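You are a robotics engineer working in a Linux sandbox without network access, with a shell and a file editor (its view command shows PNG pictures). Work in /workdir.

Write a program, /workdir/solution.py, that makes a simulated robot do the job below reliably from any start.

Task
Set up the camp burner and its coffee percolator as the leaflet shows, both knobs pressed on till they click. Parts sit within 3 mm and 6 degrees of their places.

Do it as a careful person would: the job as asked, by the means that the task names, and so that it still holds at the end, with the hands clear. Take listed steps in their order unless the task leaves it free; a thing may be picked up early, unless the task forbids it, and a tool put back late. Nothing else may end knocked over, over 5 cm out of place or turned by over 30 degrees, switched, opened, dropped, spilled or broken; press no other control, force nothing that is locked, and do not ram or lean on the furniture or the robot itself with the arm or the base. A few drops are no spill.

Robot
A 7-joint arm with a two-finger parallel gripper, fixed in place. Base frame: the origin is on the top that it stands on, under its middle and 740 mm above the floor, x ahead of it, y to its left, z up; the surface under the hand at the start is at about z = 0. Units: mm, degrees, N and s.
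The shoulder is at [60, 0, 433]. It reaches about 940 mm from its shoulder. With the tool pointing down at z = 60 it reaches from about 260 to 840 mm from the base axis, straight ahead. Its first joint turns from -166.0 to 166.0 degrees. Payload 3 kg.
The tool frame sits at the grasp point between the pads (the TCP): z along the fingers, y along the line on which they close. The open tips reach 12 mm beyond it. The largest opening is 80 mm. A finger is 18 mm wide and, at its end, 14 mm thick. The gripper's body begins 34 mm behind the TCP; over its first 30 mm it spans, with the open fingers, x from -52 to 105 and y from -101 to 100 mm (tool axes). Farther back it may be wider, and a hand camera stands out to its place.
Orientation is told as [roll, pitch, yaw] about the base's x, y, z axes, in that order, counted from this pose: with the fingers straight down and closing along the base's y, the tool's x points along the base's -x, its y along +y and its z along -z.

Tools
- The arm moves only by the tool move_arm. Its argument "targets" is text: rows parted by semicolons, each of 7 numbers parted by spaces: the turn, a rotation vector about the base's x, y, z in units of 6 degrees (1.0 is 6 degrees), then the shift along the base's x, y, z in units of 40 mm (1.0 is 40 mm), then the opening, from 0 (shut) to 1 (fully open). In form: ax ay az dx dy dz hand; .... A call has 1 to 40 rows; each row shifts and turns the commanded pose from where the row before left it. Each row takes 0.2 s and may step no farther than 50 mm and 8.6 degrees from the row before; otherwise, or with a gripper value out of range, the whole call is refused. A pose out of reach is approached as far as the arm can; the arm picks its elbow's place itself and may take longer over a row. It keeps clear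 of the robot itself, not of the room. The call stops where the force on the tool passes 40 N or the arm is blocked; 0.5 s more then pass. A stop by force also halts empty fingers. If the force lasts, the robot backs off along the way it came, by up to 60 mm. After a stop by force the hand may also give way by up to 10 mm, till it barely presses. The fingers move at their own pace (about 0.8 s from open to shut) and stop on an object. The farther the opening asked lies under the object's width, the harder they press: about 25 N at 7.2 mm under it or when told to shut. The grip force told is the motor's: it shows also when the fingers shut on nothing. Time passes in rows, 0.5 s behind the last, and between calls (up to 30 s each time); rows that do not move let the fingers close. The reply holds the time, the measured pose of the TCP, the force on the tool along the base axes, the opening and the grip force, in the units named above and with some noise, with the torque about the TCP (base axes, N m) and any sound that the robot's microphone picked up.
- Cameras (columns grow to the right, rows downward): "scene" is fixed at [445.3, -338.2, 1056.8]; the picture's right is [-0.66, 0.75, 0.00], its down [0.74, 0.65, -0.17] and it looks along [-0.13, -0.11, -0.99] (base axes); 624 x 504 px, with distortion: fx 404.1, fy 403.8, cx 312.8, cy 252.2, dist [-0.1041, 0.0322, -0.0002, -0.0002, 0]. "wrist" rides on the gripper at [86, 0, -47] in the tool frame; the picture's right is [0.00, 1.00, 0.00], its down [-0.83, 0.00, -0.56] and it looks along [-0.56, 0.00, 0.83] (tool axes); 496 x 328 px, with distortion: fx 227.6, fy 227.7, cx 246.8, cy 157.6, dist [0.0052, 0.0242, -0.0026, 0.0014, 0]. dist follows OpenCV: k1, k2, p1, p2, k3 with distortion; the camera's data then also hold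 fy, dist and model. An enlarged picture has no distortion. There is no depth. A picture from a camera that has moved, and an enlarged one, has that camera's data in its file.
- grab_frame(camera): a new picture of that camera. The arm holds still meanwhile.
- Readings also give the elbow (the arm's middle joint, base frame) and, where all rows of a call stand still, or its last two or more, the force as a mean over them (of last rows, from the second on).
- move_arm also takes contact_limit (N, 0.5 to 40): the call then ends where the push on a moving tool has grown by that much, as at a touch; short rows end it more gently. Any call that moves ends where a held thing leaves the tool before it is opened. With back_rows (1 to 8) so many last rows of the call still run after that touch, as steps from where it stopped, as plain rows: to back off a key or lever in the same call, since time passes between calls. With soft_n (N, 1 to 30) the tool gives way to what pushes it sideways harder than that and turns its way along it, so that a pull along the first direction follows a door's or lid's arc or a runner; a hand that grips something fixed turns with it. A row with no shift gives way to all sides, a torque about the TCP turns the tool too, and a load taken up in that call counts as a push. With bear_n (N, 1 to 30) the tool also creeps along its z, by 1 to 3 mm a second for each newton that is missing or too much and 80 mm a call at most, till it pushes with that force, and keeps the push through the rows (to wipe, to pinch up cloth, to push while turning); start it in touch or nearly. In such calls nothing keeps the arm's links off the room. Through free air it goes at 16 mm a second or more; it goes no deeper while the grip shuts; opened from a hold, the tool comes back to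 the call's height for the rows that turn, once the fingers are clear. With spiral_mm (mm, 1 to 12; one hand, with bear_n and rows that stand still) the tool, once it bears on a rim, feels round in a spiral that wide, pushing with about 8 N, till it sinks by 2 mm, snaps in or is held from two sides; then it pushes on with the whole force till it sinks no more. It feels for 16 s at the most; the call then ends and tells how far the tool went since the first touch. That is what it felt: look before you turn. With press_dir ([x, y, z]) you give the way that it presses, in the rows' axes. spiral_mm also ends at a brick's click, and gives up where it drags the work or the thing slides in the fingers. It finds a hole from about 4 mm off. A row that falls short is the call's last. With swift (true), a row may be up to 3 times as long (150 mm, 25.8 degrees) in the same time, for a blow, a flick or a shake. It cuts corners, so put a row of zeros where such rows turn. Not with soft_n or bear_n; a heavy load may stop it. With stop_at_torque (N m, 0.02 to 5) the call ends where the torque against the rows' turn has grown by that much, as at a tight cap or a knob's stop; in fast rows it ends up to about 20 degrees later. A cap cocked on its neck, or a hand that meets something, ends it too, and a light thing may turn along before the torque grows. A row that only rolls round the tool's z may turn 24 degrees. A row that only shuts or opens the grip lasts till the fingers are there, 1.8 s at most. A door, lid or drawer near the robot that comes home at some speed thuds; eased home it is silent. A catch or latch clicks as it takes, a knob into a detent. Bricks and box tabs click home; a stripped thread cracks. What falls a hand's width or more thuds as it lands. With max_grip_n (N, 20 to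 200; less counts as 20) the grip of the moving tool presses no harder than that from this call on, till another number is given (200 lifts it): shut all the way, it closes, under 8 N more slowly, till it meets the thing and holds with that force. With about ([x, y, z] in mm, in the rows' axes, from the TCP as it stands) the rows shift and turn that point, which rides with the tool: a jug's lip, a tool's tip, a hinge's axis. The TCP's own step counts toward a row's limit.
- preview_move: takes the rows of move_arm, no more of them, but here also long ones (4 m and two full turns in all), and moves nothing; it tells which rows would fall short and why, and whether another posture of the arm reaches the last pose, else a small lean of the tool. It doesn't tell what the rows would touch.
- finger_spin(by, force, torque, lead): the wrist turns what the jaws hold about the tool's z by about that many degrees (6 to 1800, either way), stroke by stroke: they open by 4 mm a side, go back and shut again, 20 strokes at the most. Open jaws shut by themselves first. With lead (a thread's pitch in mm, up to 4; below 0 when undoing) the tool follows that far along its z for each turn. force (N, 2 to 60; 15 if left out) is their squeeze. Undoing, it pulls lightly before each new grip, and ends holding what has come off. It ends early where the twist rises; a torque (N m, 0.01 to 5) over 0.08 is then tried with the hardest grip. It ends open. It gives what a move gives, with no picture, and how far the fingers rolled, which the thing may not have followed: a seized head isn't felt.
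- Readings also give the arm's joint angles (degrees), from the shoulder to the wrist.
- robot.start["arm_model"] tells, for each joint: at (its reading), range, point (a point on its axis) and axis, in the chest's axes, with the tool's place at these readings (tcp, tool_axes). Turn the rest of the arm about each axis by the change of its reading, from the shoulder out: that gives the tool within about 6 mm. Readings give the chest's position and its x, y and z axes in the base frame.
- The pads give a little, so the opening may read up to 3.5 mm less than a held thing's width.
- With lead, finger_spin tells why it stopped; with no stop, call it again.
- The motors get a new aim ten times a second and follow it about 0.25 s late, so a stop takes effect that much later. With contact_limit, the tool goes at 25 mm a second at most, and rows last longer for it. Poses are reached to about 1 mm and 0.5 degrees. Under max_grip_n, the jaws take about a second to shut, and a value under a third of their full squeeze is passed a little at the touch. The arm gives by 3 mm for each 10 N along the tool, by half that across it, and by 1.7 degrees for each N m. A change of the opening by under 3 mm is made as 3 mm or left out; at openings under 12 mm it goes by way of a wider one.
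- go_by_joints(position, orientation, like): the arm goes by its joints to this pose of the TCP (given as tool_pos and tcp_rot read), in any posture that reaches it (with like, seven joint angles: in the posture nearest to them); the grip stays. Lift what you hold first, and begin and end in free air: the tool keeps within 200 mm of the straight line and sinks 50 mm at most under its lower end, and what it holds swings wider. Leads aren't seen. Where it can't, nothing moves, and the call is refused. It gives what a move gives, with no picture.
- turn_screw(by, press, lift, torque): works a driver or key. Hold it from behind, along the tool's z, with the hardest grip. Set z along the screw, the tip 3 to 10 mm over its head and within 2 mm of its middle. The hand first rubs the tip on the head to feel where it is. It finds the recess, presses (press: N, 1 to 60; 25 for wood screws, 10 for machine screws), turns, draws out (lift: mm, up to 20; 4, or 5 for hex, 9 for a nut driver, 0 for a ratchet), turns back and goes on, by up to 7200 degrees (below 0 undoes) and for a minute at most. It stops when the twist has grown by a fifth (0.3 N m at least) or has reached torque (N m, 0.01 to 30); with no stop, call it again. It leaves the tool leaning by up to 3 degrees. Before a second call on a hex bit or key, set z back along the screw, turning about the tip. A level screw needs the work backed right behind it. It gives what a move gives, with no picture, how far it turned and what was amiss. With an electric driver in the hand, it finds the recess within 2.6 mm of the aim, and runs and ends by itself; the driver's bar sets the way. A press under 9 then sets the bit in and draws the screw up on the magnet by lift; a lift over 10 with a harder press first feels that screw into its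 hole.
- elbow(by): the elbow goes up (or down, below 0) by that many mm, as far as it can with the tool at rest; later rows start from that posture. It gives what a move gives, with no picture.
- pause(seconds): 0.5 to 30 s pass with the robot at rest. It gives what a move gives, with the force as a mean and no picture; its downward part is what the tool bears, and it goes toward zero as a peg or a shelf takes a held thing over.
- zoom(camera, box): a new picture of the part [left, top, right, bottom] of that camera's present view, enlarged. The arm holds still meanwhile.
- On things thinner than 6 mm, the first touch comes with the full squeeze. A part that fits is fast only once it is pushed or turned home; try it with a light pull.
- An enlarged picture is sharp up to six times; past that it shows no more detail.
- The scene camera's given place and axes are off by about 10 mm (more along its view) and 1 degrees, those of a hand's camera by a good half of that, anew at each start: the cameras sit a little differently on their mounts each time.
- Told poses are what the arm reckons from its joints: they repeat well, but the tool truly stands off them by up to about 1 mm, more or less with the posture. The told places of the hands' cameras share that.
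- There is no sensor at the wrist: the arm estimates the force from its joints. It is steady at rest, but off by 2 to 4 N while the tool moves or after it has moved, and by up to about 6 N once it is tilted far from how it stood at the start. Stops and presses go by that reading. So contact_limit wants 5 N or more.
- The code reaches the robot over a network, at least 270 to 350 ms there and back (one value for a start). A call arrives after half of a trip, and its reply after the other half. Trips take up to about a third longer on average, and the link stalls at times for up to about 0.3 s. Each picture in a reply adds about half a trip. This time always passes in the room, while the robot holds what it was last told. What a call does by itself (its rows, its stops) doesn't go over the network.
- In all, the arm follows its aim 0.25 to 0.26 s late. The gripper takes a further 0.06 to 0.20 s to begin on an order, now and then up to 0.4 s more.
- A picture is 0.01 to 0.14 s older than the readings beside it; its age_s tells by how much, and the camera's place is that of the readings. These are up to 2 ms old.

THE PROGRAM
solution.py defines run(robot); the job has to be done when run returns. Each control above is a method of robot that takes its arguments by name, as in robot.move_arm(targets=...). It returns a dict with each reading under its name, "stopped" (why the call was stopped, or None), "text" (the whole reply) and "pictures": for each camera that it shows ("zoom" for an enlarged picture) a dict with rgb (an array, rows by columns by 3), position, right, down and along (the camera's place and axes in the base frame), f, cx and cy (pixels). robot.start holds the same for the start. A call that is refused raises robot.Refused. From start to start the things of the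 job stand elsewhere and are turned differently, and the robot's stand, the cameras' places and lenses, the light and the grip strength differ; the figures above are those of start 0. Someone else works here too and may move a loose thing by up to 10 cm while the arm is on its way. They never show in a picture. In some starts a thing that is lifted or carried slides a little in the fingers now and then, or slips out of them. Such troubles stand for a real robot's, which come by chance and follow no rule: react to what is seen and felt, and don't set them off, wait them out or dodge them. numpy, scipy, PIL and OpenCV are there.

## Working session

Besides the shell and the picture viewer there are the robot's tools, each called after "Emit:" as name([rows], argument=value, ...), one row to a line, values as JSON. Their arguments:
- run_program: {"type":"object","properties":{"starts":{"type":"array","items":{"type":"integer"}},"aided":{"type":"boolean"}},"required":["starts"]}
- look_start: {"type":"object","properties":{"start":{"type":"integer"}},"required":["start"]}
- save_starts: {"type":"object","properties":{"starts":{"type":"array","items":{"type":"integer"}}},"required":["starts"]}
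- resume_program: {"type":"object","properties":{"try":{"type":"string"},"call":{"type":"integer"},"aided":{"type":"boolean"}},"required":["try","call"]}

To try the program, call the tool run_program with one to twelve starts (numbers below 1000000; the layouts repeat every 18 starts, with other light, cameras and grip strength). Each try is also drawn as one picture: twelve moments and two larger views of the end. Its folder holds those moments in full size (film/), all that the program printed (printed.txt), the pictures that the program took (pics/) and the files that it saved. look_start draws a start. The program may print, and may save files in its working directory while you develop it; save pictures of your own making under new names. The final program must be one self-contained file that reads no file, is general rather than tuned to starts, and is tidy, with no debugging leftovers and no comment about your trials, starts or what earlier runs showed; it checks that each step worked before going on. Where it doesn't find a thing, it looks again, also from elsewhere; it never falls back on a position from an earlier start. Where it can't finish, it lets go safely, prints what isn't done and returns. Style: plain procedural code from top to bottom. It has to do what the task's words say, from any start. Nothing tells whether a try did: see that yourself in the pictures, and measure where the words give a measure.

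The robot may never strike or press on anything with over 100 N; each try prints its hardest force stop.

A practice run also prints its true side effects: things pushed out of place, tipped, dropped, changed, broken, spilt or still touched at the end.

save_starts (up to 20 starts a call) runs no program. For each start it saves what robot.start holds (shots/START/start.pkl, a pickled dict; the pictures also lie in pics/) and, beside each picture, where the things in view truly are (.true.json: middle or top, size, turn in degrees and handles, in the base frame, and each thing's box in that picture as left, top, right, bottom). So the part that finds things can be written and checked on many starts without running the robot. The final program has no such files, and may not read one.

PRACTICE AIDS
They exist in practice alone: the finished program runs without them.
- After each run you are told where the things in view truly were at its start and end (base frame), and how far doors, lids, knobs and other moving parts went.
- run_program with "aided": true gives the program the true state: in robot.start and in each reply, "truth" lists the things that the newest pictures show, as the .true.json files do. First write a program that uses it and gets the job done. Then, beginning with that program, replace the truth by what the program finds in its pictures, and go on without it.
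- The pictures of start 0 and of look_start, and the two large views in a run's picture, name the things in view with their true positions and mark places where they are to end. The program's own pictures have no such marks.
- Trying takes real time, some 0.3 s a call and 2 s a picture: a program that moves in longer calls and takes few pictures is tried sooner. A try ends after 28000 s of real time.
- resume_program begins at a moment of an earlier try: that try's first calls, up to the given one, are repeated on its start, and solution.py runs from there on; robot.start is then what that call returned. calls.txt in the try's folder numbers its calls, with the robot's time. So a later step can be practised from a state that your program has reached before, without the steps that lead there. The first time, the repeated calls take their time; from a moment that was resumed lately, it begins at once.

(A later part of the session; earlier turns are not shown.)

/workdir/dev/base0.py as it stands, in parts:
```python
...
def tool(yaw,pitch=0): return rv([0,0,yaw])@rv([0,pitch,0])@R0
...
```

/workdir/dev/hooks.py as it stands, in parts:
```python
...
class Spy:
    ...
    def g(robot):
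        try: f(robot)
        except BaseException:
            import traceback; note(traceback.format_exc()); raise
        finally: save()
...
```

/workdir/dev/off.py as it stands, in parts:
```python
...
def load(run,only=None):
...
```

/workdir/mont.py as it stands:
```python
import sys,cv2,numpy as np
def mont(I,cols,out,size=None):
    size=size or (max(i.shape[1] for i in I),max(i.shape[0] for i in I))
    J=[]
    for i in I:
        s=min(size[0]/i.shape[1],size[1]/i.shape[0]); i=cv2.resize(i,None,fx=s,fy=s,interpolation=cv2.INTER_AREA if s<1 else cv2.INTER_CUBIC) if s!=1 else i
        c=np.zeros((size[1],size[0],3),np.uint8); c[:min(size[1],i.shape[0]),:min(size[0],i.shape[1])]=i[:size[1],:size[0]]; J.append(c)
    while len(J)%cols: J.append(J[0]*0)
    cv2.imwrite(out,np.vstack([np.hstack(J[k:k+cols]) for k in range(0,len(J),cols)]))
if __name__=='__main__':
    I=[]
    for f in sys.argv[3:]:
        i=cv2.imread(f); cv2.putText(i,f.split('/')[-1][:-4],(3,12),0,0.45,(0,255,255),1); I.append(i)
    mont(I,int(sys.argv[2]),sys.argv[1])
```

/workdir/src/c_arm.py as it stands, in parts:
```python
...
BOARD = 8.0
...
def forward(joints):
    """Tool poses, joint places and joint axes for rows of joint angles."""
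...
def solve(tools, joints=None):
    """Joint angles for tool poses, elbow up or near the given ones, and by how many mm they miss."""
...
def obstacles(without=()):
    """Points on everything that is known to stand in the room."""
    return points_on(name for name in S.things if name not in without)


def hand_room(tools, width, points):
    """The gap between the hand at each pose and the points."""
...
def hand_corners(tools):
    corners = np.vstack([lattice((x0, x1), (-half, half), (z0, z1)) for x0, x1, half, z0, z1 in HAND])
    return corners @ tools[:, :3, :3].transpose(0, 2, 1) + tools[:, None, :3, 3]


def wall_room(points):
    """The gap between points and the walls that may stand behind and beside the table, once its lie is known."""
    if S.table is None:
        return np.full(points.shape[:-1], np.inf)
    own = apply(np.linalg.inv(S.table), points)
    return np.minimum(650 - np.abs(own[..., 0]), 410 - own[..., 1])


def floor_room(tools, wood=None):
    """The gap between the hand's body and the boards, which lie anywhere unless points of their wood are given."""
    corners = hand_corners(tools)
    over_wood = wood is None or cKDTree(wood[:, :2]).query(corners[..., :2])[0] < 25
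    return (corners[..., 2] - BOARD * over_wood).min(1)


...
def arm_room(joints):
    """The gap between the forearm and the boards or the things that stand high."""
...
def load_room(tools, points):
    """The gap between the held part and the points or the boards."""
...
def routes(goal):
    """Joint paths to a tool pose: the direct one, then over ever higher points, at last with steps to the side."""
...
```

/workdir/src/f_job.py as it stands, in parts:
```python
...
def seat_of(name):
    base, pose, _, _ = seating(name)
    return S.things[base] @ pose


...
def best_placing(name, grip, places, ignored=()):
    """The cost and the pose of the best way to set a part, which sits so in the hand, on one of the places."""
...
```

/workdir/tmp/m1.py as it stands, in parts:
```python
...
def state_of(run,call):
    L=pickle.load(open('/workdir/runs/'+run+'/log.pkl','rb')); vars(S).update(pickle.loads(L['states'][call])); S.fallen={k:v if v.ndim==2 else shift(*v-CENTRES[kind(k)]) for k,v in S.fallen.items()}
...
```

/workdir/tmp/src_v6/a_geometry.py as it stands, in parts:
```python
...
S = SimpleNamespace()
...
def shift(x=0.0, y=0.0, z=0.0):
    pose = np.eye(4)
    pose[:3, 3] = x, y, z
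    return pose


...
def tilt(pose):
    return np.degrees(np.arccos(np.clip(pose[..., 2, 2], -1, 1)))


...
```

View /workdir/runs/054_start9/film.png

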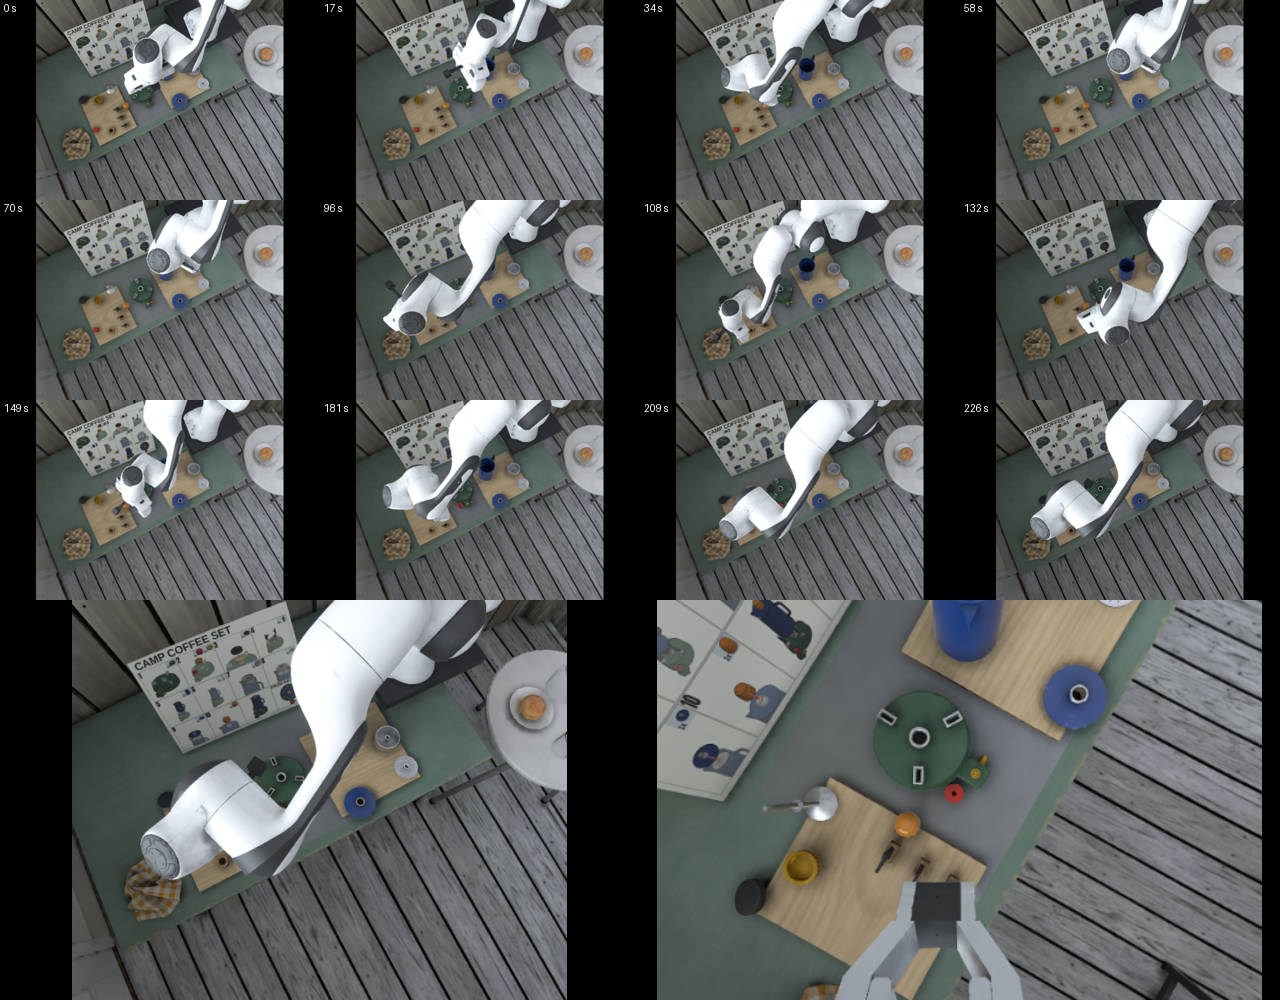

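```bash
cd /workdir; f(){ echo "== $1"; ./lg 054_start$1 $2 9999 | grep -v -E "^\S+ c\S+ p\S+ (look|in hand|target)" | cut -c1-130 | head -${3:-34}; }; f 1 930; f 2 1760; f 3 1010
```

```text
== 1
937 c400 p128 DROP support 3 [483. 51. 97.] from burner 120
938 c401 p128 < move_arm [483.1, 51.0, 141.5] [-1.3, -.5, -1.4] 16.8 heard: thud
941 c403 p128 put down support 3 [441. 8. 8.] 1.3846197858062528 lean 0 low 8
941 c403 p128 LOST support 3
941 c403 p128 LOSE support 3 [470. 47. 35.]
1027 c418 p135 located support 3 .70 [476. 37. 8.] err [-.5 -.5 .8] tilt 90/90 yaw -1
1070 c425 p139 hold support 3 cost 21.2 (-12, 180, 0) of 11 lean 90
1094 c435 p140 put down support 3 [502. 51. 2.] 19.272618558298944 lean 90 low -0
1111 c442 p140 LOSE support 3 [513. 30. 35.]
1194 c457 p147 located support 3 .85 [520. 30. 7.] err [0 .3 1.] tilt 90/90 yaw 0
1239 c467 p153 hold support 3 cost 23.5 (40, 0, 0) of 6 lean 90
1260 c477 p154 put down support 3 [234. 17. 10.] 19.675629912957035 lean 90 low 8
1278 c484 p154 LOSE support 3 [254. 21. 35.]
1349 c497 p161 located support 3 .91 [262. 20. 9.] err [0 -.4 .8] tilt 87/90 yaw 3
1390 c507 p167 hold support 3 cost 22.0 (30, 0, 0) of 7 lean 87
1407 c514 p168 < move_arm [255.2, 26.2, 23.4] [-2.0, .7, -.4] 21.6 row 5: the force on the tool passed its limit at 40 N (the read
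1412 c517 p168 put down support 3 [271. 30. 10.] 19.171314878310916 lean 87 low 8
1427 c524 p168 LOSE support 3 [287. 46. 35.]
1501 c537 p175 located support 3 .91 [293. 46. 7.] err [-.3 .5 .5] tilt 90/90 yaw -1
1538 c544 p179 blocker pump stem
1566 c557 p182 put down pump stem [290. 238. 0] .8333483164175765 lean 0 low 0
1588 c570 p186 hold support 3 cost 13.3 (48, 0, 1) of 2 lean 5
1606 c580 p187 travel [365. 86. 83.] None
1606 c580 p187 put down support 3 [271. 30. 10.] 21.8996747687409 lean 89 low 8
1619 c586 p187 LOSE support 3 [286. 47. 35.]
1692 c599 p194 located support 3 .90 [293. 46. 8.] err [0 .5 .7] tilt 89/90 yaw -1
1725 c603 p196 hold support 3 cost 13.2 (48, 0, 1) of 2 lean 5
1744 c613 p197 travel [366. 85. 83.] None
1744 c613 p197 put down support 3 [271. 30. 10.] 21.995201675464877 lean 89 low 8
1756 c619 p197 LOSE support 3 [286. 46. 35.]
1828 c632 p204 located support 3 .90 [293. 46. 7.] err [.1 0 .7] tilt 89/90 yaw -1
1861 c636 p206 hold support 3 cost 13.1 (48, 0, 1) of 2 lean 5
1879 c646 p207 travel [366. 85. 83.] None
1879 c646 p207 put down support 3 [271. 30. 10.] inf lean 89 low 8
== 2
1767 c577 p178 DROP support 3 [435. -263. 96.] from burner 81
1768 c578 p178 < move_arm [435.0, -264.0, 141.9] [-2.4, -.1, .0] 17.0 heard: thud
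1771 c580 p178 put down support 3 [286. -321. 8.] 1.3504278425726481 lean 0 low 8
1771 c580 p178 LOST support 3
1771 c580 p178 LOSE support 3 [420. -262. 35.]
1858 c595 p185 located support 3 .45 [403. -257. 7.] err [3.5 2.7 4.8] tilt 76/68 yaw -19
1893 c599 p187 LOSE support 3 [405. -254. 15.]
1980 c611 p193 located support 3 .82 [404. -258. 6.] err [-.1 .5 1.] tilt 68/68 yaw 0
2036 c624 p201 PUSH support 3 [0 -1. 0] [375. -232. 30.]
2064 c631 p201 LOSE support 3 [401. -296. 11.]
2152 c646 p208 located support 3 .84 [397. -268. 6.] err [-.3 -.2 .9] tilt 90/90 yaw 0
2192 c653 p212 PUSH support 3 [.3 -1. 0] [382. -237. 19.]
2216 c660 p212 LOSE support 3 [408. -306. 3.]
2306 c675 p219 located support 3 .78 [397. -267. 7.] err [-.5 .3 1.2] tilt 90/90 yaw 1
2346 c683 p223 PUSH support 3 [0 -1. 0] [370. -237. 14.]
2370 c690 p223 LOSE support 3 [398. -307. 3.]
2452 c705 p230 located support 3 .81 [403. -275. 8.] err [-.1 -.2 1.2] tilt 90/90 yaw -0
2494 c712 p234 hold support 3 cost 25.3 (40, 0, 1) of 4 lean 90
2517 c722 p235 put down support 3 [161. -164. 10.] 19.732582008061826 lean 90 low 8
2536 c729 p235 LOSE support 3 [169. -188. 35.]
2612 c744 p242 located support 3 .78 [176. -187. 8.] err [-.3 .3 .9] tilt 90/90 yaw -1
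2639 c751 p246 hold support 3 cost 7.6 (48, 0, 1) of 1 lean 4
2653 c759 p247 down [1.8 .2 .5 0 0 .2]
2672 c768 p248 sunk [-.1 .6 6.3 .2 0 -.1] [-.3 .3 1.7] 14.9 False
2683 c775 p249 sunk [0 0 6.4 .1 0 -.2] [-.5 .5 3.] 14.9 False
2693 c782 p250 sunk [0 -.3 6.2 0 .1 -.3] [-.9 0 1.5] 14.9 False
2704 c789 p251 sunk [.6 .1 6.8 .1 .3 .1] [-.5 -.6 2.5] 14.9 False
2715 c796 p252 sunk [.5 .7 5.1 -.2 0 -.3] [-.3 .6 .8] 14.9 False
2725 c803 p253 sunk [-.4 .8 6.9 .1 -.3 .2] [-1.2 .5 .4] 14.9 False
2728 c804 p253 put down support 3 [161. -165. 10.] inf lean 90 low 8
2728 c804 p253 RESULT support 3 False
== 3
1015 c379 p125 DROP support 3 [197. -519. 95.] from burner 77
1019 c382 p125 put down support 3 [278. -637. 8.] 1.3556705856509852 lean 0 low 8
1019 c382 p125 LOST support 3
1019 c382 p125 LOSE support 3 [187. -526. 35.]
1106 c397 p132 located support 3 .73 [191. -544. 6.] err [.6 .3 0] tilt 68/68 yaw 0
1161 c410 p140 PUSH support 3 [1. .3 0] [163. -578. 28.]
1185 c417 p140 LOSE support 3 [228. -539. 10.]
1275 c433 p147 located support 3 .84 [203. -539. 7.] err [.6 -.5 .2] tilt 90/90 yaw -1
1318 c441 p151 PUSH support 3 [1. .3 0] [182. -570. 26.]
1342 c448 p151 LOSE support 3 [242. -528. 2.]
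1425 c463 p158 located support 3 .83 [204. -539. 9.] err [.5 -.6 .6] tilt 90/90 yaw -1
1467 c470 p162 PUSH support 3 [1. .3 0] [182. -570. 26.]
1493 c477 p162 LOSE support 3 [243. -528. 3.]
1583 c492 p169 located support 3 .89 [204. -538. 7.] err [.6 -.7 .5] tilt 90/90 yaw -0
1625 c499 p173 PUSH support 3 [1. .3 0] [186. -576. 26.]
1650 c506 p173 LOSE support 3 [242. -529. 3.]
1738 c522 p180 located support 3 .83 [204. -539. 6.] err [.6 -.6 .6] tilt 90/90 yaw -1
1780 c529 p184 PUSH support 3 [1. .3 0] [182. -570. 26.]
1806 c536 p184 LOSE support 3 [242. -528. 3.]
1893 c551 p191 located support 3 .87 [204. -539. 7.] err [.5 -.6 .9] tilt 90/90 yaw -1
1934 c558 p195 PUSH support 3 [1. .3 0] [182. -570. 26.]
1959 c565 p195 LOSE support 3 [243. -528. 3.]
2049 c581 p202 located support 3 .83 [204. -538. 7.] err [.5 -.6 .9] tilt 90/90 yaw -1
2090 c588 p206 PUSH support 3 [1. .3 0] [182. -570. 26.]
2114 c595 p206 LOSE support 3 [242. -528. 3.]
2198 c610 p213 located support 3 .85 [204. -539. 13.] err [.5 -.7 .4] tilt 90/90 yaw -1
2240 c617 p217 PUSH support 3 [1. .3 0] [182. -570. 26.]
2265 c624 p217 LOSE support 3 [242. -529. 2.]
2345 c639 p224 located support 3 .89 [204. -539. 7.] err [.5 -.7 .4] tilt 90/90 yaw -0
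2383 c646 p228 PUSH support 3 [1. .3 0] [186. -576. 26.]
2407 c653 p228 LOSE support 3 [242. -528. 2.]
2485 c668 p235 located support 3 .88 [204. -538. 6.] err [.5 -.6 .6] tilt 90/90 yaw -0
2522 c675 p239 PUSH support 3 [1. .3 0] [182. -570. 26.]
2547 c682 p239 LOSE support 3 [242. -528. 3.]
```

```bash
cd /workdir; f(){ echo "== $1"; ./lg 054_start$1 $2 9999 | grep -v -E "^\S+ c\S+ p\S+ (look|in hand|target)" | cut -c1-130 | head -${3:-34}; }; f 5 770; f 7 335;  f 11 1365
```

```text
== 5
776 c298 p96 DROP support 1 [185. -590. 95.] from burner 108
778 c299 p96 < move_arm [185.7, -591.2, 140.2] [.5, -.2, .8] 17.1 heard: thud
780 c301 p96 put down support 1 [222. -639. 8.] 1.4380112417733177 lean 0 low 8
780 c301 p96 LOST support 1
780 c301 p96 LOSE support 1 [181. -597. 35.]
868 c316 p103 located support 1 .49 [226. -580. 6.] err [2.4 .7 -1.5] tilt 89/90 yaw 0
926 c329 p111 PUSH support 1 [1. .3 0] [182. -593. 23.]
960 c336 p111 LOSE support 1 [266. -570. 1.]
1048 c352 p118 located support 1 .52 [227. -579. 6.] err [1.3 .2 -1.9] tilt 90/90 yaw 3
1091 c359 p122 PUSH support 1 [1. .3 0] [182. -593. 23.]
1122 c366 p122 LOSE support 1 [265. -570. 0]
1210 c381 p129 located support 1 .53 [223. -567. 15.] err [2.3 .4 -1.7] tilt 89/90 yaw 0
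1252 c388 p133 PUSH support 1 [1. .3 0] [182. -593. 23.]
1288 c395 p133 LOSE support 1 [266. -571. 0]
1379 c410 p140 located support 1 .59 [227. -580. 7.] err [2.4 -.3 0] tilt 90/90 yaw -0
1421 c417 p144 PUSH support 1 [1. .3 0] [182. -593. 23.]
1461 c424 p144 LOSE support 1 [266. -570. 2.]
1553 c439 p151 located support 1 .59 [223. -566. 0] err [1.3 .1 -1.7] tilt 90/90 yaw 1
1596 c446 p155 PUSH support 1 [1. .3 0] [182. -593. 23.]
1632 c453 p155 LOSE support 1 [266. -571. 1.]
1725 c469 p162 located support 1 .60 [227. -580. 7.] err [2. -.4 .2] tilt 90/90 yaw -1
1767 c476 p166 PUSH support 1 [1. .3 0] [182. -593. 23.]
1804 c483 p166 LOSE support 1 [266. -571. 2.]
1894 c498 p173 located support 1 .51 [227. -580. 7.] err [1.2 .3 -1.8] tilt 90/90 yaw 0
1936 c505 p177 PUSH support 1 [1. .3 0] [182. -593. 23.]
1972 c512 p177 LOSE support 1 [265. -571. 0]
2064 c528 p184 located support 1 .04 [217. -551. 7.] err [-8.8 54.7 9.7] tilt 132/90 yaw 107 WRONG
2117 c537 p187 located support 1 .15 [265. -571. 0] err [41.6 -6.7 17.7] tilt 175/90 yaw -48 WRONG
2117 c537 p187 located support 1 .00 [293. -571. 0] err [64.6 -8.4 -16.3] tilt 4/90 yaw -109 WRONG
2117 c537 p187 located support 1 .00 [285. -551. 0] err [54.6 61.3 -8.1] tilt 88/90 yaw 93 WRONG
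2117 c537 p187 located support 1 .00 [265. -543. 0] err [18.4 57.2 -15.2] tilt 27/90 yaw -58 WRONG
2117 c537 p187 located support 1 .37 [246. -551. 0] err [-6.4 30.1 -1.1] tilt 90/90 yaw 165 WRONG
2117 c537 p187 located support 1 .61 [237. -571. 0] err [1.4 .1 -.9] tilt 90/90 yaw -2
2160 c544 p191 PUSH support 1 [1. .3 0] [182. -593. 23.]
== 7
340 c163 p54 DROP support 1 [597. -304. 158.] from burner 166
341 c164 p54 < move_arm [596.6, -304.6, 202.9] [-.3, -1.5, .6] 17.1 heard: thud
344 c166 p54 put down support 1 [611. -307. 8.] 1.8041929583047276 lean 0 low 8
344 c166 p54 LOST support 1
344 c166 p54 LOSE support 1 [595. -309. 35.]
425 c181 p61 located support 1 .66 [568. -352. 10.] err [.1 -.1 .1] tilt 90/90 yaw -0
462 c188 p65 blocker pump stem
490 c201 p68 put down pump stem [671. -389. 8.] .8333333335772721 lean 0 low 8
514 c215 p72 hold support 1 cost 20.7 (-12, 180, 0) of 9 lean 90
535 c224 p73 put down support 1 [589. -118. 2.] 18.874633308037488 lean 90 low 0
555 c231 p73 LOSE support 1 [609. -122. 35.]
640 c246 p80 located support 1 .67 [618. -121. 8.] err [.5 .5 .1] tilt 90/90 yaw -1
684 c256 p86 hold support 1 cost 20.8 (-12, 180, 0) of 15 lean 90
713 c266 p87 put down support 1 [578. -100. 2.] 18.872065589985198 lean 90 low 0
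729 c273 p87 LOSE support 1 [599. -102. 35.]
812 c288 p94 located support 1 .68 [606. -103. 6.] err [.1 -.1 .4] tilt 90/90 yaw 1
858 c298 p100 hold support 1 cost 20.5 (15, 0, 0) of 13 lean 90
872 c302 p101 LOSE support 1 [607. -102. 2.]
958 c318 p108 located support 1 .79 [539. -57. 8.] err [-.1 -.2 .6] tilt 90/90 yaw 0
1008 c328 p114 PUSH support 1 [.9 -.5 0] [507. -31. 26.]
1032 c335 p114 LOSE support 1 [573. -77. 3.]
1114 c350 p121 located support 1 .67 [538. -57. 6.] err [-.3 -.1 .5] tilt 90/90 yaw 0
1157 c357 p125 PUSH support 1 [.9 -.5 0] [515. -17. 26.]
1182 c364 p125 LOSE support 1 [573. -77. 3.]
1265 c379 p132 located support 1 .71 [538. -57. 8.] err [-.1 -.1 .5] tilt 90/90 yaw 0
1309 c387 p136 PUSH support 1 [.9 -.5 0] [515. -17. 26.]
1333 c394 p136 LOSE support 1 [573. -77. 3.]
1421 c409 p143 located support 1 .69 [538. -58. 6.] err [0 -.1 .4] tilt 90/90 yaw 1
1465 c417 p147 PUSH support 1 [.9 -.5 0] [515. -17. 26.]
1490 c424 p147 LOSE support 1 [573. -77. 2.]
1579 c439 p154 located support 1 .80 [538. -58. 6.] err [.1 -.1 .9] tilt 90/90 yaw 0
1623 c447 p158 PUSH support 1 [.9 -.5 0] [515. -17. 26.]
1648 c454 p158 LOSE support 1 [573. -77. 3.]
1736 c469 p165 located support 1 .68 [538. -58. 6.] err [.2 -.4 -.1] tilt 90/90 yaw -0
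== 11
1371 c428 p135 DROP support 3 [208. -579. 121.] from burner 124
1372 c429 p135 < move_arm [208.1, -581.0, 166.2] [-.4, -1.0, 2.0] 17.2 heard: thud
1375 c431 p135 put down support 3 [257. -631. 8.] 1.3437132800343503 lean 1 low 8
1375 c431 p135 LOST support 3
1375 c431 p135 LOSE support 3 [200. -588. 35.]
1463 c446 p142 located support 3 .78 [181. -563. 8.] err [.5 .7 .1] tilt 90/90 yaw -0
1520 c459 p150 PUSH support 3 [.9 .5 0] [143. -595. 26.]
1545 c466 p150 LOSE support 3 [216. -542. 2.]
1630 c481 p157 located support 3 .86 [181. -561. 6.] err [.6 .8 -.1] tilt 90/90 yaw -1
1671 c488 p161 PUSH support 3 [.9 .5 0] [143. -595. 26.]
1696 c495 p161 LOSE support 3 [216. -542. 2.]
1778 c510 p168 located support 3 .89 [181. -561. 6.] err [.5 .7 .5] tilt 90/90 yaw -0
1819 c517 p172 PUSH support 3 [.9 .5 0] [143. -594. 26.]
1843 c524 p172 LOSE support 3 [217. -542. 3.]
1928 c539 p179 located support 3 .82 [181. -561. 5.] err [.6 .6 .3] tilt 90/90 yaw -1
1969 c546 p183 PUSH support 3 [.9 .5 0] [143. -595. 26.]
1994 c553 p183 LOSE support 3 [216. -542. 2.]
2080 c569 p190 located support 3 .73 [181. -561. 6.] err [.8 .7 0] tilt 90/90 yaw -1
2121 c576 p194 PUSH support 3 [.9 .5 0] [143. -595. 26.]
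2145 c583 p194 LOSE support 3 [216. -542. 2.]
2227 c598 p201 located support 3 .75 [181. -562. 6.] err [.6 .7 .2] tilt 90/90 yaw -0
2267 c605 p205 PUSH support 3 [.9 .5 0] [143. -595. 26.]
2292 c612 p205 LOSE support 3 [217. -542. 2.]
2375 c627 p212 located support 3 .84 [181. -561. 7.] err [.6 .7 .3] tilt 90/90 yaw -1
2412 c634 p216 PUSH support 3 [.9 .5 0] [143. -595. 26.]
2436 c641 p216 LOSE support 3 [216. -542. 2.]
2520 c656 p223 located support 3 .76 [181. -561. 6.] err [.7 .8 .1] tilt 90/90 yaw 0
2558 c663 p227 PUSH support 3 [.9 .5 0] [143. -595. 26.]
2580 c670 p227 LOSE support 3 [217. -542. 2.]
2658 c685 p234 located support 3 .86 [181. -561. 6.] err [.6 .7 0] tilt 90/90 yaw -1
2693 c692 p238 PUSH support 3 [.9 .5 0] [143. -595. 26.]
2716 c699 p238 LOSE support 3 [216. -542. 2.]
2796 c715 p245 located support 3 .85 [181. -561. 7.] err [.7 .6 0] tilt 90/90 yaw -0
2835 c722 p249 PUSH support 3 [.9 .5 0] [143. -595. 26.]
```

```bash
cd /workdir; f(){ echo "== $1"; ./lg 054_start$1 $2 $3 | grep -v -E "^\S+ c\S+ p\S+ (target)" | cut -c1-150 | head -${4:-34}; }; f 4 661 1690 50; f 11 733 1372 40
```

```text
== 4
661 c278 p91 RESULT burner cap True
693 c294 p95 in hand support 1 q .59 .79 [0 .3 -.1 .3 .1 0] [-2.1 .3 -.2 .3 2.9 0] err [-.8 -1.1 .7] tilt 0/0 yaw -0
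718 c310 p100 look support 2 .29 err [3.2 -.4 .1] tilt 0/5 yaw 1
732 c316 p100 < move_arm [531.5, -259.1, 118.5] [-1.0, 3.4, -1.3] .0 row 20: the held thing left the tool
732 c316 p100 put down support 2 [632. -302. 8.] 1.8911671219925525 lean 0 low 8
732 c316 p100 LOST support 2
732 c316 p100 LOSE support 2 [516. -262. 35.]
822 c331 p107 located support 2 .53 [523. -250. 1.] err [.4 -.3 -.8] tilt 62/58 yaw -15
877 c345 p115 PUSH support 2 [.7 .7 0] [499. -297. 18.]
906 c352 p115 LOSE support 2 [549. -234. 14.]
989 c367 p122 located support 2 .70 [532. -246. 7.] err [.6 -.8 .8] tilt 90/90 yaw -1
1035 c376 p126 hold support 2 cost 21.8 (0, 0, 0) of 9 lean 90
1056 c383 p127 < move_arm [541.9, -243.4, 12.7] [-1.6, 2.0, .6] 22.1 row 5: the force on the tool passed its limit at 40 N (the readings are from afte
1061 c386 p127 put down support 2 [489. -411. 11.] 18.93425479021524 lean 90 low 8
1083 c393 p127 LOSE support 2 [508. -402. 35.]
1168 c408 p134 located support 2 .72 [515. -403. 8.] err [.6 -.5 .4] tilt 90/90 yaw 0
1207 c416 p138 hold support 2 cost 9.0 (48, 0, 1) of 1 lean 5
1238 c432 p140 sunk [.2 1.2 -2.4 -.1 .1 -.1] [-.3 1.8 -2.1] 14.6 False
1298 c463 p148 look support 3 .19 err [-.9 -1.3 0] tilt 0/0 yaw 1
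1298 c463 p148 LOSE support 3 [671. -277. 35.]
1377 c475 p154 located support 3 .15 [750. -212. 7.] err [90.9 79.4 -16.2] tilt 91/0 yaw -12 WRONG
1423 c484 p157 located support 3 .16 [730. -163. 7.] err [43.7 113.5 -26.3] tilt 59/0 yaw -100 WRONG
1470 c493 p160 located support 3 .18 [715. -178. 7.] err [41.1 83.3 -27.3] tilt 65/0 yaw 96 WRONG
1581 c508 p167 located support 3 .26 [743. -149. 22.] err [77.1 142.3 .6] tilt 79/0 yaw -99 WRONG
1630 c517 p170 located support 3 .63 [671. -277. 35.] err [-.1 -.2 .2] tilt 1/0 yaw 1
1683 c532 p173 DROP support 3 [668. -268. 102.] from burner 230
1687 c535 p173 put down support 3 [668. -268. 8.] 1.461558134242877 lean 1 low 8
1687 c535 p173 LOST support 3
1687 c535 p173 LOSE support 3 [666. -274. 35.]
== 11
733 c297 p88 RESULT support 1 True
739 c301 p90 look support 2 .00 err [-6.4 -1.3 0] tilt 0/5 yaw -0
739 c301 p90 LOSE support 2 [205. -646. 35.]
817 c313 p96 located support 2 .00 [397. -613. 6.] err [158.2 49.5 -37.3] tilt 63/0 yaw 108 WRONG
864 c322 p99 located support 2 .00 [400. -662. 6.] err [122.8 -33.5 -40.3] tilt 69/0 yaw -95 WRONG
912 c331 p102 located support 2 .28 [363. -659. 33.] err [127.1 -26.7 -15.6] tilt 83/0 yaw -114 WRONG
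1024 c346 p109 located support 2 .25 [380. -667. 6.] err [124.7 -36.7 -27.6] tilt 73/0 yaw -106 WRONG
1070 c356 p112 located support 2 .66 [209. -646. 33.] err [.7 .4 .1] tilt 5/5 yaw 0
1103 c360 p114 look support 2 .28 err [-.5 .3 .1] tilt 5/5 yaw 1
1132 c372 p116 in hand support 2 q .56 .86 [-.1 0 -.1 0 .1 -.1] [-3.5 0 .5 0 -.8 -.2] err [-.5 1.5 .4] tilt 0/0 yaw -0
1149 c384 p120 look support 3 .13 err [-4.3 .7 -.1] tilt 0/0 yaw -0
1149 c384 p120 LOSE support 3 [254. -639. 35.]
1226 c396 p126 located support 3 .32 [383. -656. 6.] err [123.3 -29.8 -30.3] tilt 72/0 yaw -95 WRONG
1273 c405 p129 located support 3 .19 [426. -656. 6.] err [166.8 -31.8 -11.3] tilt 177/0 yaw 159 WRONG
1319 c414 p132 located support 3 .61 [257. -640. 33.] err [0 .4 0] tilt 0/0 yaw -0
1371 c428 p135 DROP support 3 [208. -579. 121.] from burner 124
```

```bash
cd /workdir; cat tmp/pic.py tmp/m1.py tmp/x7.py tmp/x8.py; ./lg 054_start2 2630 2730 all | cut -c1-170 | head -24
```

```text
import sys,glob,os
sys.path.insert(0,'/workdir')
from mont import mont
run=sys.argv[1]; files=[f for f in sorted(glob.glob(f'/workdir/runs/{run}/pics/*.png'),key=lambda f:int(os.path.basename(f).split('_')[0])) if not os.path.basename(f).startswith('000')]
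os.system('python3 /workdir/mont.py /workdir/tmp/m.png %s %s'%(sys.argv[2],' '.join(files[int(n)-1] for n in sys.argv[3:])))
exec(open('/workdir/dev/off.py').read())
def state_of(run,call):
    L=pickle.load(open('/workdir/runs/'+run+'/log.pkl','rb')); vars(S).update(pickle.loads(L['states'][call])); S.fallen={k:v if v.ndim==2 else shift(*v-CENTRES[kind(k)]) for k,v in S.fallen.items()}
def why(name,places,wood):
    pose=S.things[name]; fine=apply(pose, surface(SHAPES[kind(name)], 2.5))
    for style in SIDE_STYLES if fallen(name) else STYLES:
        t0,axis=(side_holds if fallen(name) else top_holds)(name,*style); tools,spans=raised_clear(name,t0,axis,fine,wood)
        c=work_costs(tools,35*way_off(name,tools),gap_for(name),skin_of(name,pose),obstacles([name]),wood if fallen(name) else None); i=np.argmin(c+100*(spans<=2))
        t=tools[i:i+1]; j,m=solve(t)
        b=best_placing(name,np.linalg.inv(np.linalg.inv(pose)@tools[i]),places)
        print(style,'raise %.1f span %.1f cost %.1f'%(distance(t0[i],t[0]),spans[i],c[i]),'miss %.0f floor %.0f arm %.0f'%(m[0],floor_room(t,wood)[0],arm_room(j)[0]),{k:round(float(hand_room(t,gap_for(name),skin_of(k,S.things[k]))[0]),1) for k in S.things if hand_room(t,gap_for(name),skin_of(k,S.things[k]))[0]<8},'place %.1f lean %.0f low %.0f'%(b[0],tilt(b[1]),skin_of(name,b[1])[:,2].min()))
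exec(open('/workdir/tmp/m1.py').read())
import time
run,call,pic,name=sys.argv[1],int(sys.argv[2]),int(sys.argv[3]),sys.argv[4]
V=load(run,only=[pic]); state_of(run,call); view=V[0]; assert view.wide
wood=wood_near(view,name); spots=free_spots(view,name,np.zeros((0,4,4))); print('spots',len(spots))
for S.tight in (False,True):
    for places in ([seat_of(name)],spots):
        t=time.time(); o=plan_holds(name,places,wood); print(S.tight,len(places),[(round(float(p.cost),1),p.key,round(tilt(p.goal)),round(skin_of(name,p.goal)[:,2].min())) for p in o[:4]],'%.0fs'%(time.time()-t),flush=True)
if len(sys.argv)>5: why(name,spots,wood)
S.logfile=sys.stdout; travel=lambda g: False
push_free(name,wood)
exec(open('/workdir/tmp/m1.py').read())
import time
ims=[]
for run,call,pic,name in (('047_start2',311,106,'pump stem'),('047_start6',377,144,'pump stem'),('041_start86',330,102,'pump stem')):
    V=load(run,only=[pic]); state_of(run,call); view=V[0]; S.tight=True
    wood=wood_near(view,name); t=time.time(); P=sorted(pushes(name,wood),key=lambda e:e[0]); print(run,len(P),'%.0fs'%(time.time()-t),[round(float(p[0]),1) for p in P[:5]])
    im=drawn(view,[(name,S.things[name])],1.3)
    for i,(c,s,w) in list(enumerate(P))[::-1]:
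        tip=apply(s,(0,0,12)); a,b=(project(view,np.array([tip,tip+50*w]))[0]*1.3).astype(int); cv2.arrowedLine(im,tuple(a),tuple(b),(0,0,255) if i==0 else (0,255,255) if i<3 else (255,0,0),1)
    ims.append(im)
cv2.imwrite('/workdir/tmp/m.png',np.hstack(ims))
2637 c748 p244 look support 3 .84 err [-.5 .3 .9] tilt 90/90 yaw -1
2637 c748 p244 travel [192. -195. 254.] 3
2639 c751 p246 look support 3 .82 err [-.5 .3 .9] tilt 90/90 yaw -1
2639 c751 p246 hold support 3 cost 7.6 (48, 0, 1) of 1 lean 4
2639 c751 p246 travel [202. -200. 47.] 15
2646 c755 p247 look support 3 .89 err [-.3 .2 .8] tilt 90/90 yaw -1
2652 c758 p247 < move_arm [183.3, -183.9, 22.8] [.7, -.2, 1.6] 21.9 row 5: touch
2653 c759 p247 down [1.8 .2 .5 0 0 .2]
2654 c760 p247 shut 14.9
2656 c761 p247 lifted 14.9
2656 c761 p247 travel [285. -228. 83.] 39
2666 c764 p248 in hand support 3 q .66 .87 [-.1 -.2 0 .2 0 -.2] [-2.6 -.2 1.7 .4 -3.1 -.2] err [-.7 -1.7 -.6] tilt 4/4 yaw -1
2671 c767 p248 entry [-.5 .3 -.8 .2 0 -.1]
2672 c768 p248 < move_arm [285.0, -232.2, 52.1] [-.3, .3, 1.7] 14.9 row 3: touch
2672 c768 p248 sunk [-.1 .6 6.3 .2 0 -.1] [-.3 .3 1.7] 14.9 False
2675 c769 p248 travel [285. -230. 84.] 3
2676 c771 p249 in hand support 3 q .82 .93 [-.1 -.1 -.1 0 .1 .1] [2.8 0 -2.8 -.1 6.3 .1] err [-.1 .3 -.3] tilt 5/9 yaw -1
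2682 c774 p249 entry [-.1 -.7 -.5 .2 0 -.2]
2683 c775 p249 < move_arm [285.1, -232.9, 52.1] [-.5, .5, 3.0] 14.9 row 3: touch
2683 c775 p249 sunk [0 0 6.4 .1 0 -.2] [-.5 .5 3.] 14.9 False
2686 c776 p249 travel [285. -228. 84.] 3
2687 c778 p250 in hand support 3 q .81 .85 [-.1 0 -.1 0 0 0] [2.6 .1 -2.5 0 5.5 .1] err [-.8 .2 0] tilt 4/9 yaw -2
2692 c781 p250 entry [-.3 -.6 -1. 0 .1 -.3]
2693 c782 p250 < move_arm [285.1, -231.7, 51.8] [-.9, .0, 1.5] 14.9 row 3: touch
```

```bash
cd /workdir; ./lg 054_start1 1586 1612 all | cut -c1-170; cat > tmp/x9.py <<'E'
exec(open('/workdir/tmp/m1.py').read())
V=load('054_start1',only=[186]); state_of('054_start1',579); name='support 3'; print(S.held,S.tight,S.tool[:3,3].round(),S.width)
state_of('054_start1',580); S.logfile=sys.stdout
cost,goal=best_placing(name,S.grip,[seat_of(name)]); g=shift(z=38)@goal@np.linalg.inv(S.grip); print(cost,g[:3,3].round(),tilt(g),np.degrees(S.joints).round(),np.degrees(solve(g[None])[0]).round())
for corners in list(routes(g))[:40:2]:
    joints = np.vstack([np.linspace(a, b, int(np.abs(b - a).max() / 0.02) + 2) for a, b in zip(corners, corners[1:])])[::3]
    tools=forward(joints)[0]; P=obstacles([S.held])
    G=np.array([hand_room(tools, S.width, P), floor_room(tools), arm_room(joints), tools[:, 2, 3] - 15 - BOARD, wall_room(hand_corners(tools)).min(1),load_room(tools,P)])
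    r=G.min(0); i=r.argmin(); print(len(corners),len(r),'ends %.0f %.0f'%(r[0],r[-1]),'min at',i,G[:,i].round(),tools[i,:3,3].round())
E
python3 tmp/x9.py
```

```text
1588 c570 p186 look support 3 .83 err [-.4 .3 .6] tilt 89/90 yaw -1
1588 c570 p186 hold support 3 cost 13.3 (48, 0, 1) of 2 lean 5
1588 c570 p186 travel [305. 72. 48.] 15
1595 c574 p187 look support 3 .79 err [-.4 .6 .5] tilt 89/90 yaw -1
1601 c577 p187 < move_arm [288.4, 53.6, 22.9] [-.4, -.5, -.2] 20.0 row 5: touch
1602 c578 p187 down [1. -.8 1. -.1 -.1 -.3]
1603 c579 p187 shut 14.8
1606 c580 p187 lifted 14.8
1606 c580 p187 travel [365. 86. 83.] None
1606 c580 p187 put down support 3 [271. 30. 10.] 21.8996747687409 lean 89 low 8
1606 c580 p187 travel [289. 53. 59.] 3
1611 c583 p187 < move_arm [289.5, 52.8, 23.9] [-1.3, -1.6, .4] 14.8 row 6: touch
support 3 False [288.  54.  24.] 14.8
7.932165995835529 [363.  88.  83.] 143.18289023375422 [ 28.  34.  -3. 148. -25.  45.  -1.] [[ 99.  56. -49. 166. -11. -17. 116.]]
```

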